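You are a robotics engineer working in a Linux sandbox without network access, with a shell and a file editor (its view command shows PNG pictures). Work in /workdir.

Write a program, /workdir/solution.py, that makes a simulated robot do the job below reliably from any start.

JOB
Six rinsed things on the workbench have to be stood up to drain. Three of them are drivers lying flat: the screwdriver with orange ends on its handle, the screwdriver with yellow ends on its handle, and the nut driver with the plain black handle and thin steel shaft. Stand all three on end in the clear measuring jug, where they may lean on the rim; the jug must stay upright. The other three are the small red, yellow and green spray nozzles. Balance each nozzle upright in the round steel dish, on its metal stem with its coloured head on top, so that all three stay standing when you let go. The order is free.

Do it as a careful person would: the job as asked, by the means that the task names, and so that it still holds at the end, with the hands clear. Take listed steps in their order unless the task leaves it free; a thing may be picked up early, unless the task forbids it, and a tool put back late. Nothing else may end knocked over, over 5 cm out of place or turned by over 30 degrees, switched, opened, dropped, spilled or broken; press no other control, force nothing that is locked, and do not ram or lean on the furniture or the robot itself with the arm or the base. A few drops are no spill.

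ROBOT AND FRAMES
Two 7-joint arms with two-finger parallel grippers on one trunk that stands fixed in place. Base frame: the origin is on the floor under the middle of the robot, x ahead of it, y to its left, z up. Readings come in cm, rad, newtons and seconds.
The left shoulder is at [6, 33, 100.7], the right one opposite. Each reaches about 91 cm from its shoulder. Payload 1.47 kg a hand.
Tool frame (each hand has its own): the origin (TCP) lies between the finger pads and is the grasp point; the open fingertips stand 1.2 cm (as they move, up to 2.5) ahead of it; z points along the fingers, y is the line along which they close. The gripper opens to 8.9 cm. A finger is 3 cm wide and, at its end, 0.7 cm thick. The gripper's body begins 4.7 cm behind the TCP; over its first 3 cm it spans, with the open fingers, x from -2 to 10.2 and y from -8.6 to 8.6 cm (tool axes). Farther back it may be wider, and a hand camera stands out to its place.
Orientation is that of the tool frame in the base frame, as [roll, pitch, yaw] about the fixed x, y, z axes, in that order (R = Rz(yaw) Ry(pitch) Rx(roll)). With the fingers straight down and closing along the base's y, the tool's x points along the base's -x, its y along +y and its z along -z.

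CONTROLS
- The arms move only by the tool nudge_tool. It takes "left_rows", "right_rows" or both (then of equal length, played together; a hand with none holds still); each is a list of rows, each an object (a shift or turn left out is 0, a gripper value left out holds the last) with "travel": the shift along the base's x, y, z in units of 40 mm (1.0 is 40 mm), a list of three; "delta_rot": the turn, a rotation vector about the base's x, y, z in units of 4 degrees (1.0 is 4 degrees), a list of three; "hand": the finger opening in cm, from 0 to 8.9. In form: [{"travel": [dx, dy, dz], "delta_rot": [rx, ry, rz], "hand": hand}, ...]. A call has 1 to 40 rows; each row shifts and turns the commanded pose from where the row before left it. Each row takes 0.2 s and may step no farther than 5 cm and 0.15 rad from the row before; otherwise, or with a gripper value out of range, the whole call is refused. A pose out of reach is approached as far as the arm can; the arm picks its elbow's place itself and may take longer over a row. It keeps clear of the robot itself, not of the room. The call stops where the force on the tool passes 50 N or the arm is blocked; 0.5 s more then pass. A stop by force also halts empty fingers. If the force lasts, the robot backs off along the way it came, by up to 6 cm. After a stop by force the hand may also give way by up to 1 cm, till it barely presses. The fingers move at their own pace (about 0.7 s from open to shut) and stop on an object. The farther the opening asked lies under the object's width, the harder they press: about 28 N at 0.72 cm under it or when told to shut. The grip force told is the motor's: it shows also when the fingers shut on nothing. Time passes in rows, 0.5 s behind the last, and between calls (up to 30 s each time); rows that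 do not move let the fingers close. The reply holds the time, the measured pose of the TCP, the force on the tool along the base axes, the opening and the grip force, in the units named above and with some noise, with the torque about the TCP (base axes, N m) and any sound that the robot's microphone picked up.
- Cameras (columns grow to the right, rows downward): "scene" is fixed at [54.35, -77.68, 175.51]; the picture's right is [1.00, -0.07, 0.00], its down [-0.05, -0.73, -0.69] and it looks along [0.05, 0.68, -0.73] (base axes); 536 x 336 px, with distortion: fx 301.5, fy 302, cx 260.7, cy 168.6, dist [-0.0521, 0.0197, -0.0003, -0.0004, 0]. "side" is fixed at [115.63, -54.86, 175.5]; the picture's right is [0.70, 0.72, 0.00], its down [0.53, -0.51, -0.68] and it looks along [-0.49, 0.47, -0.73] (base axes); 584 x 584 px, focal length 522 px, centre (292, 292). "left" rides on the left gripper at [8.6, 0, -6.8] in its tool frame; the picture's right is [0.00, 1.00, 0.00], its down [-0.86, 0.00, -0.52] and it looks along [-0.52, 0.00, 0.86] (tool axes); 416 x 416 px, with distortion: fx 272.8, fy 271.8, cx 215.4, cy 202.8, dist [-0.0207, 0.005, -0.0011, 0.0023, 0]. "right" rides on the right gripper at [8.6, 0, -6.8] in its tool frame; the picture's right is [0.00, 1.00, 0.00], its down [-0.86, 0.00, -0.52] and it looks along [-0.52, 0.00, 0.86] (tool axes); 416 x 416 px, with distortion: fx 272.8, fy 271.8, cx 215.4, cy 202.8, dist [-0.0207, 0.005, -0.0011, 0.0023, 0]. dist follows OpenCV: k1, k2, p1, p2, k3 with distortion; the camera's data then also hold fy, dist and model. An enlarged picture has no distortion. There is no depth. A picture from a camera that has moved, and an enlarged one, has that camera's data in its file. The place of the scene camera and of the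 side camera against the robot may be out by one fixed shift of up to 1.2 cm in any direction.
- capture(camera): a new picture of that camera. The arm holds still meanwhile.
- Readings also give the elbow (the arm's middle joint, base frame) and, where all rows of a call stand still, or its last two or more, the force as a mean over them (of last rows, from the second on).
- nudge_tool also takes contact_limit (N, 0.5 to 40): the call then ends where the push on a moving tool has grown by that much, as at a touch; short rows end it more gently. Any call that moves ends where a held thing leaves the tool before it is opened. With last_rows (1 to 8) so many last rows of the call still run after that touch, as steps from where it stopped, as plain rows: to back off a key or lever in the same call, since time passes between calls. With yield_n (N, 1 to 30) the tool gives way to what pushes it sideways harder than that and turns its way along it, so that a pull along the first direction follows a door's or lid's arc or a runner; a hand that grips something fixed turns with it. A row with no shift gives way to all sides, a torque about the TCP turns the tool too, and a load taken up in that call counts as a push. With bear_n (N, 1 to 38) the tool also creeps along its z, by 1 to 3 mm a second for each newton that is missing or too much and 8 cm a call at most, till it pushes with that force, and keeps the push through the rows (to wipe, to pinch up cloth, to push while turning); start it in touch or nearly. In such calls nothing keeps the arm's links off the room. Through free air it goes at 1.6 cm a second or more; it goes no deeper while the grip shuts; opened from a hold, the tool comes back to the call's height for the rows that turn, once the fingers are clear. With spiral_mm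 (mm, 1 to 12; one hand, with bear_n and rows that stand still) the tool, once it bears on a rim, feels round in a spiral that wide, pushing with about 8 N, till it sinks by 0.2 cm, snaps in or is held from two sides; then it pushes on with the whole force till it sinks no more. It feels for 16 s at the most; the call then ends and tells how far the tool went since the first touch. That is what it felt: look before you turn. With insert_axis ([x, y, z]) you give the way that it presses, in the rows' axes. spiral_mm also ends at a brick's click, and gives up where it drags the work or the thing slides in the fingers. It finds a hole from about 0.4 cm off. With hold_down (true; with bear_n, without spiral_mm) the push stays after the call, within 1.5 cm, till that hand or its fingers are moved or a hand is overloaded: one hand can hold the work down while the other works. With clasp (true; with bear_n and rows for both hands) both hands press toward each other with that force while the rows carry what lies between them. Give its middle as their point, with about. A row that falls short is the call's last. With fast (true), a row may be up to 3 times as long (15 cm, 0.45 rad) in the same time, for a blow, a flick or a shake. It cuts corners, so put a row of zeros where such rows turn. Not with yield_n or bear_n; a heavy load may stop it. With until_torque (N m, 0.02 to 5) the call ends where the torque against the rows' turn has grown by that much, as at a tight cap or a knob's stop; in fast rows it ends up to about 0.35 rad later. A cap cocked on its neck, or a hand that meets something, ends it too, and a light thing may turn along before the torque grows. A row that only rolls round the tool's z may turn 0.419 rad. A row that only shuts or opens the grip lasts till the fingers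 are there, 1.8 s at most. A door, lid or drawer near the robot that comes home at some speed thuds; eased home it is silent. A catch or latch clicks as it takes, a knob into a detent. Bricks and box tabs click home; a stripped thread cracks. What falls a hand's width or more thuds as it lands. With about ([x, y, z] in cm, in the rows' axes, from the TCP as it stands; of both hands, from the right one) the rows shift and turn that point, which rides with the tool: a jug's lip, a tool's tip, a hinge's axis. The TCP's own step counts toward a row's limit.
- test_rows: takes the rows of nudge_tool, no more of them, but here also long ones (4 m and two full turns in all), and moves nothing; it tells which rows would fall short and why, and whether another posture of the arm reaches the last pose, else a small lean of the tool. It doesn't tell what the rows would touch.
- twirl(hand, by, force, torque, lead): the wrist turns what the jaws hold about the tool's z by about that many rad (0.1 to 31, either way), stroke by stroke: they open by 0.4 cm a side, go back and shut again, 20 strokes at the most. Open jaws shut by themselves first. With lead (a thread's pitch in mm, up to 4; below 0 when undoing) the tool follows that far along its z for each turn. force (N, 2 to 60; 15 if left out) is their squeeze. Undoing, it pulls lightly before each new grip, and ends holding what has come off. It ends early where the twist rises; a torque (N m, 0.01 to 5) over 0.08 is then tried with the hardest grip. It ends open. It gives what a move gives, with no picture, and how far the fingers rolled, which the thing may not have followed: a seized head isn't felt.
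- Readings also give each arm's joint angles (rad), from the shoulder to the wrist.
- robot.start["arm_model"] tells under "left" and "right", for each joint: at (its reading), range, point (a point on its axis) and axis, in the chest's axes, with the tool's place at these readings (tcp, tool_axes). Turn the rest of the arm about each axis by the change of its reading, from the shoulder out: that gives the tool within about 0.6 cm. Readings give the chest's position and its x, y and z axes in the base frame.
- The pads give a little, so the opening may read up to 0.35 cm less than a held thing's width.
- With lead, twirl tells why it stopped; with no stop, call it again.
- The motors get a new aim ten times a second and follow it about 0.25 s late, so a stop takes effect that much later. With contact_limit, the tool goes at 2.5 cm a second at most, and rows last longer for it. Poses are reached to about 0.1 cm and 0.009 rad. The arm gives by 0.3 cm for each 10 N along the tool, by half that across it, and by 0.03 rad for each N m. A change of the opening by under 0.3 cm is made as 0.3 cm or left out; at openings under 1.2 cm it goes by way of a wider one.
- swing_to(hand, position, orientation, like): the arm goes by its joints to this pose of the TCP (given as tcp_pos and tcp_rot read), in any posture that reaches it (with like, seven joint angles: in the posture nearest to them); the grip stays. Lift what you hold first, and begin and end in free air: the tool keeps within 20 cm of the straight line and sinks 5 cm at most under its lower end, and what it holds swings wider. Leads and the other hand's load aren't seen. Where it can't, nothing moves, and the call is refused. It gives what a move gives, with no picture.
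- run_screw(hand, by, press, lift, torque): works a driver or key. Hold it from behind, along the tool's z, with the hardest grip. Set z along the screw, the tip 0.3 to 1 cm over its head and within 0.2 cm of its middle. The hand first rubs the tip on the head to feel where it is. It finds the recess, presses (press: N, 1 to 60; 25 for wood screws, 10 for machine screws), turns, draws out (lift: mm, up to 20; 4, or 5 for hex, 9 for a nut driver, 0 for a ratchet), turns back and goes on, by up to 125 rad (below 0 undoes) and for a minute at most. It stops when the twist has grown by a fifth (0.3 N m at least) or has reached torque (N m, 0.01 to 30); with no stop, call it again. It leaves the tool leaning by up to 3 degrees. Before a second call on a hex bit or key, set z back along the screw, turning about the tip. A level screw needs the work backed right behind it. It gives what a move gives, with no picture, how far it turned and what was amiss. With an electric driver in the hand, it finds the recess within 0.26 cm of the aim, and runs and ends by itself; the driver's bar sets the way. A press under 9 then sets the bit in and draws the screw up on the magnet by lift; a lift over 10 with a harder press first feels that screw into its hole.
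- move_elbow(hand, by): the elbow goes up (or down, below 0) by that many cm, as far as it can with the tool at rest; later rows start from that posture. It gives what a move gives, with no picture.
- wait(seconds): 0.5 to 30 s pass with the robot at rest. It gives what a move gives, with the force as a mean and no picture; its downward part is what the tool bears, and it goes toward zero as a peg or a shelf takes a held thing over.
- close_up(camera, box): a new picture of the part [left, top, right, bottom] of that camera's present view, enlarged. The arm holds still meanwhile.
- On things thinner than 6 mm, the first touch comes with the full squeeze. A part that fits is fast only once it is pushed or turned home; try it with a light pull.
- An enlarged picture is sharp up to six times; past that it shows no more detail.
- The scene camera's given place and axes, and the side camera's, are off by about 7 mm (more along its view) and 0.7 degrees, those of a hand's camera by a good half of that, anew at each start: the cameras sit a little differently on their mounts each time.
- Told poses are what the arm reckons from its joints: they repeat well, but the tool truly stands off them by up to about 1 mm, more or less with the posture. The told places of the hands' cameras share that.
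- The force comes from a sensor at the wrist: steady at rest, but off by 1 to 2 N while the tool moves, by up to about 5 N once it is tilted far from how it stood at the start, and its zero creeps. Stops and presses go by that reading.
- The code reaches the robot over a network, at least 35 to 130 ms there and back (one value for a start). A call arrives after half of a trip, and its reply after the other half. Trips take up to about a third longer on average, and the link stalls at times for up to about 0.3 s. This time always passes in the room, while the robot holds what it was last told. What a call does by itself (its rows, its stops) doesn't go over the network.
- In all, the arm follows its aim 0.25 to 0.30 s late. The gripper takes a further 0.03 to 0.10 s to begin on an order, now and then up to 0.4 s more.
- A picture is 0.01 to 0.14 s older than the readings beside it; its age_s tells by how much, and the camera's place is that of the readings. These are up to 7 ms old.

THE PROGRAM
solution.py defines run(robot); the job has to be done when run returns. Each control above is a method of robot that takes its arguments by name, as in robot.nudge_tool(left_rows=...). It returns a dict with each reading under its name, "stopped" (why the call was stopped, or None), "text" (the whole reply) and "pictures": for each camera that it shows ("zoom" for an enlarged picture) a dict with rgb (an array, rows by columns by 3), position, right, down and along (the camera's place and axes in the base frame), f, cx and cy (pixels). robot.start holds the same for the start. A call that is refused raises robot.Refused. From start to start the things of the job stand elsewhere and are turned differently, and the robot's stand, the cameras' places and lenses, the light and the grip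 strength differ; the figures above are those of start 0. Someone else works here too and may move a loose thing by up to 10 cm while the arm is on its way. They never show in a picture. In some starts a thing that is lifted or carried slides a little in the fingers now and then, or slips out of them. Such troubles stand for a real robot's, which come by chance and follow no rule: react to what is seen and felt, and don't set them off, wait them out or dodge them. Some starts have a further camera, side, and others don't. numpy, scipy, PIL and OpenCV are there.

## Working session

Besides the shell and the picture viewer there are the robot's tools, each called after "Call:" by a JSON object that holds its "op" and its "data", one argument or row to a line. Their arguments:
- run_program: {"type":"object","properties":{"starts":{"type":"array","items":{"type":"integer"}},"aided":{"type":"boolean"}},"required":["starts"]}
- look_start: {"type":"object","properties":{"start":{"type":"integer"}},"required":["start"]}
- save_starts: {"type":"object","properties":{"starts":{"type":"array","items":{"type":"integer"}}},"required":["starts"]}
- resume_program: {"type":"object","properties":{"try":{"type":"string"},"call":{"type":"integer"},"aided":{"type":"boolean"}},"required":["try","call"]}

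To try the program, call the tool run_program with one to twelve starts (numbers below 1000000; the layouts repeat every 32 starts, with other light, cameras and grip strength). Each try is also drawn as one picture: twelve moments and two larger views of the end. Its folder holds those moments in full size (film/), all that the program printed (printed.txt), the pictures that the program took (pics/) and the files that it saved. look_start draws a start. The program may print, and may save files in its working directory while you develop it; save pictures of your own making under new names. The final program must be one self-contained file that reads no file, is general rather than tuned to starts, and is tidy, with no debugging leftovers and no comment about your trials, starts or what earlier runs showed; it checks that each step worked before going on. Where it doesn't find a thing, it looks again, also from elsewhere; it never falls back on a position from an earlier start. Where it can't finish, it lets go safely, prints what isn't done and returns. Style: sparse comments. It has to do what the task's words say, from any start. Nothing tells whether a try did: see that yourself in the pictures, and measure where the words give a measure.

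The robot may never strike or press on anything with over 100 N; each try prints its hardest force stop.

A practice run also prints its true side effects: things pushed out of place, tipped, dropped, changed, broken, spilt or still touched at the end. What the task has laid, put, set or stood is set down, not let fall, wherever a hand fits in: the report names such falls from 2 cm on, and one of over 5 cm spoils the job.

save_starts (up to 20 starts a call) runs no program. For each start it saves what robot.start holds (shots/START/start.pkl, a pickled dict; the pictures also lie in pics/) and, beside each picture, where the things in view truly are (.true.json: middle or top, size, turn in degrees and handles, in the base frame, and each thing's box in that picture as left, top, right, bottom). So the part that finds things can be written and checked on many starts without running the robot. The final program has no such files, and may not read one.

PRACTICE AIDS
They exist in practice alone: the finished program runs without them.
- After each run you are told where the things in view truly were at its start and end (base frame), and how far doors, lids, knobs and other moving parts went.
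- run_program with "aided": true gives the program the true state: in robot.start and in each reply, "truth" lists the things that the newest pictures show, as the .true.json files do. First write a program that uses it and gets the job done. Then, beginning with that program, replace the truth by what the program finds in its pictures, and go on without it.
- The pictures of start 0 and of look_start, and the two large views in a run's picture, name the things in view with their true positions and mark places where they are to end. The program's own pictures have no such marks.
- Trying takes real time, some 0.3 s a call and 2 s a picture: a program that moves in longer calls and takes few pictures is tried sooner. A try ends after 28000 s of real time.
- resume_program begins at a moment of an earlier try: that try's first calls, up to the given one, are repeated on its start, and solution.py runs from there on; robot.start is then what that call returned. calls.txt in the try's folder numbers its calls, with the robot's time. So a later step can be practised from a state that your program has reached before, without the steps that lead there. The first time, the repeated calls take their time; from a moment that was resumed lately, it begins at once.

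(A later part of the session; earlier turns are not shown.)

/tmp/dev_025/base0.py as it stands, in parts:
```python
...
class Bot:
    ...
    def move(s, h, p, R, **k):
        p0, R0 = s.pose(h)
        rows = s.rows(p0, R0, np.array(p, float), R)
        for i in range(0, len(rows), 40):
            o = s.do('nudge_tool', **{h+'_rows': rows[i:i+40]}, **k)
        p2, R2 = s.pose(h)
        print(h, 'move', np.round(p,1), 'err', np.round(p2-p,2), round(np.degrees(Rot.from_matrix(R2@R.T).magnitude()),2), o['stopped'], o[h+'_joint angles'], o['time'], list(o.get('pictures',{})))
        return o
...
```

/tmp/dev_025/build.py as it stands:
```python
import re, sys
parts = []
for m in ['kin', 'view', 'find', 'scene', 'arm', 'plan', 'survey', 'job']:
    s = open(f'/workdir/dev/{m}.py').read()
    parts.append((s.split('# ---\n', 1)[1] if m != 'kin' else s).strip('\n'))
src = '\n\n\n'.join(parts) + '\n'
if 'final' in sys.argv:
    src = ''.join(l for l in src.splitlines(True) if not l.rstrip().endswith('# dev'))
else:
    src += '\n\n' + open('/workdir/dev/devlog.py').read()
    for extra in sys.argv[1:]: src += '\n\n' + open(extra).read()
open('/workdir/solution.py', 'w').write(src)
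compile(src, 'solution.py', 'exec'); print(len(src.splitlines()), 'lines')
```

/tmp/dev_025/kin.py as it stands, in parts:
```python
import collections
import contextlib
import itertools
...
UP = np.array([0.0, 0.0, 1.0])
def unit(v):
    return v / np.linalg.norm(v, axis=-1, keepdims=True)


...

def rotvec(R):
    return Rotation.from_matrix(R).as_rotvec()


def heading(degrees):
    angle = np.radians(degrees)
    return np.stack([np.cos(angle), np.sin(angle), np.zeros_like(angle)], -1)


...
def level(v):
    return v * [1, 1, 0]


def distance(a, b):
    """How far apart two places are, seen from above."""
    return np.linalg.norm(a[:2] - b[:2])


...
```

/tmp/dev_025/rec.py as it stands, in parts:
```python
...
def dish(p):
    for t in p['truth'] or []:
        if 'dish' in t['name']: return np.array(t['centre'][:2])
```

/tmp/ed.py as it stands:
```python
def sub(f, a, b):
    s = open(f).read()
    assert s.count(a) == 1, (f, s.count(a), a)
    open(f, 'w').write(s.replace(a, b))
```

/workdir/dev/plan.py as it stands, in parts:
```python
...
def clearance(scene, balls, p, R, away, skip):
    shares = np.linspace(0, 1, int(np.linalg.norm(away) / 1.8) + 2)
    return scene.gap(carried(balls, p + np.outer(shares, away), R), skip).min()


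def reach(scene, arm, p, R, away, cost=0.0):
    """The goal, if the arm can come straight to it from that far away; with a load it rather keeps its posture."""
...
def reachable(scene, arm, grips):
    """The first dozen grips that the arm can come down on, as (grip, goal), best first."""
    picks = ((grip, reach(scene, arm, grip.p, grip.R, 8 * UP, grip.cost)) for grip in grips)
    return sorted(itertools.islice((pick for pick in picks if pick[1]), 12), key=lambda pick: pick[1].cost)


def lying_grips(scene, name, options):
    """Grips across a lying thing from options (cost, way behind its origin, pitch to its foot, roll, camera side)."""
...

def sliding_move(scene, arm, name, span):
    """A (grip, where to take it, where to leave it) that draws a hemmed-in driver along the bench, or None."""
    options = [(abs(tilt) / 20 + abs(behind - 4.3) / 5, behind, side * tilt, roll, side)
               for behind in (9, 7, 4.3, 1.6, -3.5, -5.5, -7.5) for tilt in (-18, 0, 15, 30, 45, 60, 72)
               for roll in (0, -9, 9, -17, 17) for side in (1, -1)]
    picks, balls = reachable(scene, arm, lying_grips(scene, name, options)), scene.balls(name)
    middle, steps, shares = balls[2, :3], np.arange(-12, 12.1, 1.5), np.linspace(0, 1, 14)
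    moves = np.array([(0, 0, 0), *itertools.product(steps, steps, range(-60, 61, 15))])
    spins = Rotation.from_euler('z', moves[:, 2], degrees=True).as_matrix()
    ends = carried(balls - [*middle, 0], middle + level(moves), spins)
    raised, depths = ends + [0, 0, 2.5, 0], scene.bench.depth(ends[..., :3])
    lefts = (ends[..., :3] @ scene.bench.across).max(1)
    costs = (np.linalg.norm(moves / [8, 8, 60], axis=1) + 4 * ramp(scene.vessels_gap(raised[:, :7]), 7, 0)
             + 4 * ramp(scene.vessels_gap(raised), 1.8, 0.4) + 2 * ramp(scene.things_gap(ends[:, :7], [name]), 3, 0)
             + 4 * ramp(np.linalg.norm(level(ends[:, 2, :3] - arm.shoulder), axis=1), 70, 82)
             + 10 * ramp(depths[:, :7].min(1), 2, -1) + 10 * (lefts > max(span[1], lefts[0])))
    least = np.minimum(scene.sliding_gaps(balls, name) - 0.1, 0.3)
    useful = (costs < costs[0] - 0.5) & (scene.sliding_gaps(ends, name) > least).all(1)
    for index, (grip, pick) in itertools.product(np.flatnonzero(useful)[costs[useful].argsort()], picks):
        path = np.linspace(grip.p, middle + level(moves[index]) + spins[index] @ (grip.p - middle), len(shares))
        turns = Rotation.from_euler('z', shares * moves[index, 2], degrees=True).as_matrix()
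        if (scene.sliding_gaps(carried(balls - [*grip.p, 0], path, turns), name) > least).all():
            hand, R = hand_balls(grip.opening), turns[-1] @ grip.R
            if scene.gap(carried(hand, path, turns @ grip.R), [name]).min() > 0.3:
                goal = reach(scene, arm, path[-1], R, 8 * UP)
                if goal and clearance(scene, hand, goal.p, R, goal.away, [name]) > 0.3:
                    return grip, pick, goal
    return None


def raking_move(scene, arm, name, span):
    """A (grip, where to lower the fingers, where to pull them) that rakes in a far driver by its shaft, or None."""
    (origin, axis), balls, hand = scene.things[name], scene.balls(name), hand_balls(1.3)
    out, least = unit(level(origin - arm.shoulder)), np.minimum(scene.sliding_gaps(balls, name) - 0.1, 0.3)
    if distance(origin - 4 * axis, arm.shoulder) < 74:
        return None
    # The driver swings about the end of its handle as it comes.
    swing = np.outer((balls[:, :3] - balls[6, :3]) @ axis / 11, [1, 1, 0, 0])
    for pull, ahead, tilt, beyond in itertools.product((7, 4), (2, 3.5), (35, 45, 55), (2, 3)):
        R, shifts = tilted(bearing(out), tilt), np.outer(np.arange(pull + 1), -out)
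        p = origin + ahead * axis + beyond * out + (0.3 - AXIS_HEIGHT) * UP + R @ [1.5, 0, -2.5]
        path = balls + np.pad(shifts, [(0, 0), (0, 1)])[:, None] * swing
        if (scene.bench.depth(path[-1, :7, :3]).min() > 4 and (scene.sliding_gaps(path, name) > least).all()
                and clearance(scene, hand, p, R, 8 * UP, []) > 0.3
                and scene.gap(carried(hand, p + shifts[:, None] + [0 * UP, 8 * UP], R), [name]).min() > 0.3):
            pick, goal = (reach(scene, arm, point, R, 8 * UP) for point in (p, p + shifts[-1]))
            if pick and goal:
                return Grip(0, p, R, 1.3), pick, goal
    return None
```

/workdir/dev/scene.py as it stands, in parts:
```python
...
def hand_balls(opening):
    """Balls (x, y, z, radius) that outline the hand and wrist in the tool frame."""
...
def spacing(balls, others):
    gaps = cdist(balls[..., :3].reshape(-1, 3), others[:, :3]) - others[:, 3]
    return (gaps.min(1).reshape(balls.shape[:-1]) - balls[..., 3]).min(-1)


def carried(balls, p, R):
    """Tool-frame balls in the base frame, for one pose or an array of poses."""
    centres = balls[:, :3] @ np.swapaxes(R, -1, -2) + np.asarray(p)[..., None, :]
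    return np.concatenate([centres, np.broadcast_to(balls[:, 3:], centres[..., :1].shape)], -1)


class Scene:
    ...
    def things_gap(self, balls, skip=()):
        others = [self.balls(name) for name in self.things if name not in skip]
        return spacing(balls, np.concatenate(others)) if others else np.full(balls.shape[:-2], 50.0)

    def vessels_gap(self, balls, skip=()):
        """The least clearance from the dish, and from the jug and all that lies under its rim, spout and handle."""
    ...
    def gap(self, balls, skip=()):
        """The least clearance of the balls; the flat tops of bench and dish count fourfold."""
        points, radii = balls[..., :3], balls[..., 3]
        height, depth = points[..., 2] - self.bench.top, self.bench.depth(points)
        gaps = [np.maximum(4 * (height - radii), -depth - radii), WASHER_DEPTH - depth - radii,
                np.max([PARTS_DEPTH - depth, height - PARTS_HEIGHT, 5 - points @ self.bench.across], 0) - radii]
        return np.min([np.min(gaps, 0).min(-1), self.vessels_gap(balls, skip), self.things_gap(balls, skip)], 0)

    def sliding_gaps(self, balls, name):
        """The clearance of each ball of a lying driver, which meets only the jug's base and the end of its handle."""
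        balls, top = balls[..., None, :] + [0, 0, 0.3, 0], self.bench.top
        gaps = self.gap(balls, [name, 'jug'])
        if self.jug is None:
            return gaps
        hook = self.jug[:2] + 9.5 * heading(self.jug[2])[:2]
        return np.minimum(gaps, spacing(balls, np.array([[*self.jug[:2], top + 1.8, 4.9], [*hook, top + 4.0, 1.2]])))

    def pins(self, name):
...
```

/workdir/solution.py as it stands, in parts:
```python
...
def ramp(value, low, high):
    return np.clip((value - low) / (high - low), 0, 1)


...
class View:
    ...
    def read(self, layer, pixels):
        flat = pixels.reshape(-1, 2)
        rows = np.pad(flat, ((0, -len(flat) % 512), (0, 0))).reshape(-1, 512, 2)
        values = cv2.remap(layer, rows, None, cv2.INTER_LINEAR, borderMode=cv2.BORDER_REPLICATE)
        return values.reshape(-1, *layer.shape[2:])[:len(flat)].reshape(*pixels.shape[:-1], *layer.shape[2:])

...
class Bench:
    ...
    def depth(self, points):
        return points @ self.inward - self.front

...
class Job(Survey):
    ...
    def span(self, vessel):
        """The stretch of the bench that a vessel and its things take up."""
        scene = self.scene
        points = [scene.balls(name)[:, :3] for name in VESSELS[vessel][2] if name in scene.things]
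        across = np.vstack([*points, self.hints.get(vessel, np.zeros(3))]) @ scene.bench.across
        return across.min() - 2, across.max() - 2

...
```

View /workdir/runs/030_start172/film.png

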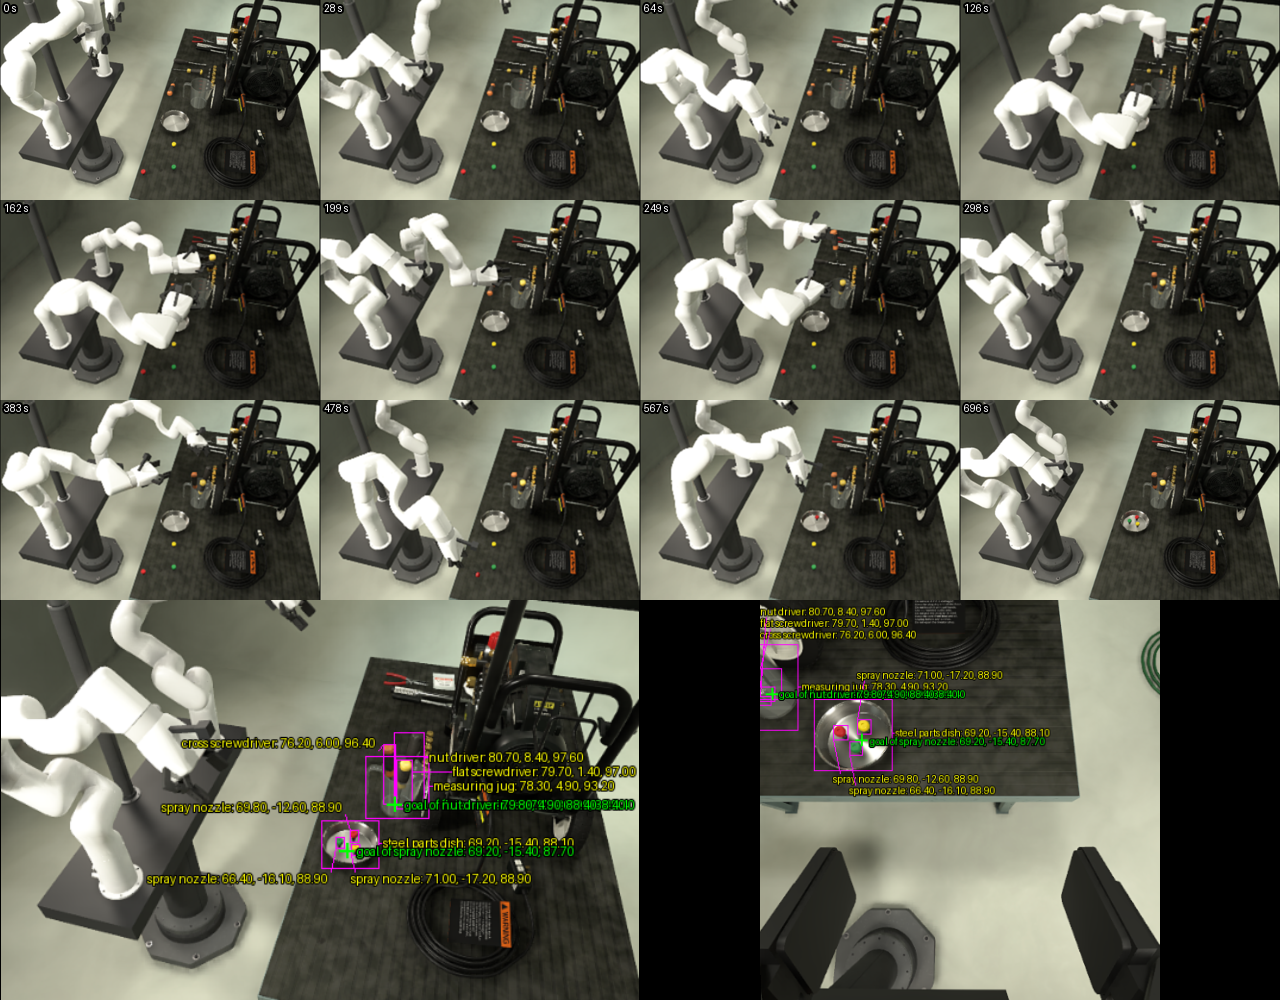

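```bash
cd /workdir/dev; cat > /tmp/e1.py <<'E'
import sys; sys.path.insert(0,'/tmp')
from ed import sub
sub('kin.py','import collections\n','''"""Stands three drivers in the measuring jug and three spray nozzles in the steel dish.

Lengths are in cm, in the base frame unless said otherwise; p and R are a tool pose, q are joint angles.
"""
import collections
''')
s=open('plan.py').read()
i=s.index('def sliding_move'); j=s.index('def raking_move')
s=s[:i]+'''def roomier_slides(scene, arm, name, span):
    """Level moves (pivot, shift, yaw) that leave a driver with more room around it and in reach, best first."""
    balls, steps = scene.balls(name), np.arange(-12, 12.1, 1.5)
    pivot, moves = balls[2, :3], np.array([(0, 0, 0), *itertools.product(steps, steps, range(-60, 61, 15))])
    ends = carried(balls - [*pivot, 0], pivot + level(moves), yawed(moves[:, 2]))
    raised, handles, lefts = ends + [0, 0, 2.5, 0], ends[:, :7], (ends[..., :3] @ scene.bench.across).max(1)
    crowding = (4 * ramp(scene.vessels_gap(raised[:, :7]), 7, 0) + 4 * ramp(scene.vessels_gap(raised), 1.8, 0.4)
                + 2 * ramp(scene.things_gap(handles, [name]), 3, 0))
    straying = (4 * ramp(np.linalg.norm(level(ends[:, 2, :3] - arm.shoulder), axis=1), 70, 82)
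                + 10 * ramp(scene.bench.depth(handles[..., :3]).min(1), 2, -1) + 10 * (lefts > max(span[1], lefts[0])))
    costs = np.linalg.norm(moves / [8, 8, 60], axis=1) + crowding + straying
    useful = (costs < costs[0] - 0.5) & scene.can_slide(name, ends)
    return [(pivot, level(move), move[2]) for move in moves[useful][costs[useful].argsort()]]


def sliding_move(scene, arm, name, span):
    """A (grip, where to take it, where to leave it) that draws a hemmed-in driver along the bench, or None."""
    options = [(abs(tilt) / 20 + abs(behind - 4.3) / 5, behind, side * tilt, roll, side)
               for behind in (9, 7, 4.3, 1.6, -3.5, -5.5, -7.5) for tilt in (-18, 0, 15, 30, 45, 60, 72)
               for roll in (0, -9, 9, -17, 17) for side in (1, -1)]
    picks, balls = reachable(scene, arm, lying_grips(scene, name, options)), scene.balls(name)
    for (pivot, shift, yaw), (grip, pick) in itertools.product(roomier_slides(scene, arm, name, span), picks):
        turns, hand = yawed(np.linspace(0, yaw, 14)), hand_balls(grip.opening)
        path = np.linspace(grip.p, pivot + shift + turns[-1] @ (grip.p - pivot), len(turns))
        if (scene.can_slide(name, carried(balls - [*grip.p, 0], path, turns)).all()
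                and scene.gap(carried(hand, path, turns @ grip.R), [name]).min() > 0.3):
            goal = reach(scene, arm, path[-1], turns[-1] @ grip.R, 8 * UP)
            if goal and clearance(scene, hand, goal.p, goal.R, goal.away, [name]) > 0.3:
                return grip, pick, goal
    return None


'''+s[j:]
open('plan.py','w').write(s)
sub('plan.py',"    out, least = unit(level(origin - arm.shoulder)), np.minimum(scene.sliding_gaps(balls, name) - 0.1, 0.3)\n    if distance(origin - 4 * axis, arm.shoulder) < 74:\n        return None\n",
"    if distance(origin - 4 * axis, arm.shoulder) < 74:\n        return None\n    out = unit(level(origin - arm.shoulder))\n")
sub('plan.py',"(scene.sliding_gaps(path, name) > least).all()","scene.can_slide(name, path).all()")
sub('scene.py','''    def sliding_gaps(self, balls, name):
        """The clearance of each ball of a lying driver, which meets only the jug's base and the end of its handle."""
        balls, top = balls[..., None, :] + [0, 0, 0.3, 0], self.bench.top
        gaps = self.gap(balls, [name, 'jug'])
        if self.jug is None:
            return gaps
        hook = self.jug[:2] + 9.5 * heading(self.jug[2])[:2]
        return np.minimum(gaps, spacing(balls, np.array([[*self.jug[:2], top + 1.8, 4.9], [*hook, top + 4.0, 1.2]])))
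''','''    def can_slide(self, name, places):
        """Whether a driver is clear at each of these places; lying, it meets only the jug's base and handle end."""
        balls, top = np.r_[[self.balls(name)], places][..., None, :] + [0, 0, 0.3, 0], self.bench.top
        hook = self.jug[:2] + 9.5 * heading(self.jug[2])[:2]
        gaps = np.minimum(self.gap(balls, [name, 'jug']),
                          spacing(balls, np.array([[*self.jug[:2], top + 1.8, 4.9], [*hook, top + 4.0, 1.2]])))
        return (gaps[1:] > np.minimum(gaps[0] - 0.1, 0.3)).all(1)
''')
sub('kin.py','''def rotvec(R):''','''def yawed(degrees):
    return Rotation.from_euler('z', degrees, degrees=True).as_matrix()


def rotvec(R):''')
E
python /tmp/e1.py; cp /tmp/mc1.txt /tmp/mc1_old.txt; python /tmp/mc2.py move > /tmp/mc1.txt 2>&1; diff <(cut -d']' -f1 /tmp/mc1.txt) <(cut -d']' -f1 /tmp/mc1_old.txt) | head; python /tmp/t162.py | tail -1
python build.py final; awk 'length>120' ../solution.py; cat > /tmp/lint.py <<'E'
import ast,sys,builtins,collections
src=open('/workdir/solution.py').read(); T=ast.parse(src)
names=collections.Counter(n.id for n in ast.walk(T) if isinstance(n,ast.Name) and isinstance(n.ctx,ast.Load))
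attrs=collections.Counter(n.attr for n in ast.walk(T) if isinstance(n,ast.Attribute) and isinstance(n.ctx,ast.Load))
top=set(dir(builtins))
for n in T.body:
    if isinstance(n,(ast.FunctionDef,ast.ClassDef)): top.add(n.name); print('unused',n.name) if not names[n.name] else None
    if isinstance(n,ast.Assign):
        for t in ast.walk(n.targets[0]):
            if isinstance(t,ast.Name): top.add(t.id); print('unused',t.id) if not names[t.id] else None
    if isinstance(n,(ast.Import,ast.ImportFrom)):
        for a in n.names: top.add(a.asname or a.name); print('unused',a.name) if not names[a.asname or a.name] else None
fs=[n for n in T.body if isinstance(n,ast.FunctionDef)]+[m for n in T.body if isinstance(n,ast.ClassDef) for m in n.body if isinstance(m,ast.FunctionDef)]
for f in fs:
    st={n.id for n in ast.walk(f) if isinstance(n,ast.Name) and isinstance(n.ctx,ast.Store)}|{n.arg for n in ast.walk(f) if isinstance(n,ast.arg)}|{n.name for n in ast.walk(f) if isinstance(n,(ast.FunctionDef,ast.ExceptHandler)) and n is not f and n.name}
    ld={n.id for n in ast.walk(f) if isinstance(n,ast.Name) and isinstance(n.ctx,ast.Load)}
    if st-ld-{'_','self'}: print(f.name,'unused locals',st-ld-{'_','self'})
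    if ld-st-top: print(f.name,'UNDEFINED',ld-st-top)
    if f not in T.body and not attrs[f.name] and f.name!='__init__': print('unused method',f.name)
E
python /tmp/lint.py; grep -n -i -E 'truth|dev|debug|open\(|pickle|start [0-9]|trial|note\(|tag\(' ../solution.py; grep -n '#' ../solution.py
```

```text
(array([ 88.86, -20.17,  89.16]), array([ 0.57,  0.07, -0.82]), array([ 81.92, -21.09,  89.16]))
1818 lines
unused run
raking_move unused locals {'span'}
247:# The washer, and on the left its loose parts, stand this far behind the bench's front edge.
338:        # Clear plastic looks lighter than the bench and darker than the floor.
380:# Lengths from the neck to the handle's end and to the tip.
556:# The height of a nozzle head's middle when the nozzle stands, lies, or rests on its head.
558:# A lying nozzle slopes down to its foot, unless it is balanced level on its head's side.
565:    # A head's reflection in the steel dish is much paler than the head.
569:    # Glare, or the nozzle's own stem, can cut a head's patch into pieces.
942:# A pose to move to from p + away, and the joint angles there.
1030:        # Only the finger's lower corner reaches a nozzle's head, or a driver when the hand leans far.
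1186:            # A nozzle that rests on its head is tipped as far as the hand can tilt back.
1243:    # The driver swings about the end of its handle as it comes.
1329:        # Things that lie on the top can only make it seem higher.
1334:        # A standing nozzle, seen from two sides, tells the top's height more exactly than the grain does.
```

```bash
cd /workdir; wc -l solution.py; python /tmp/lint.py; grep -n "truth\|# dev\|open(\|pickle" solution.py | head; python -c "import ast;ast.parse(open('solution.py').read());print('ok')"; cp solution.py /workdir/dev/solution_final_v1.py; ls
```

```text
1818 solution.py
unused run
raking_move unused locals {'span'}
ok
dev
m.png
pics
runs
shots
solution.py
start0
tl.py
```

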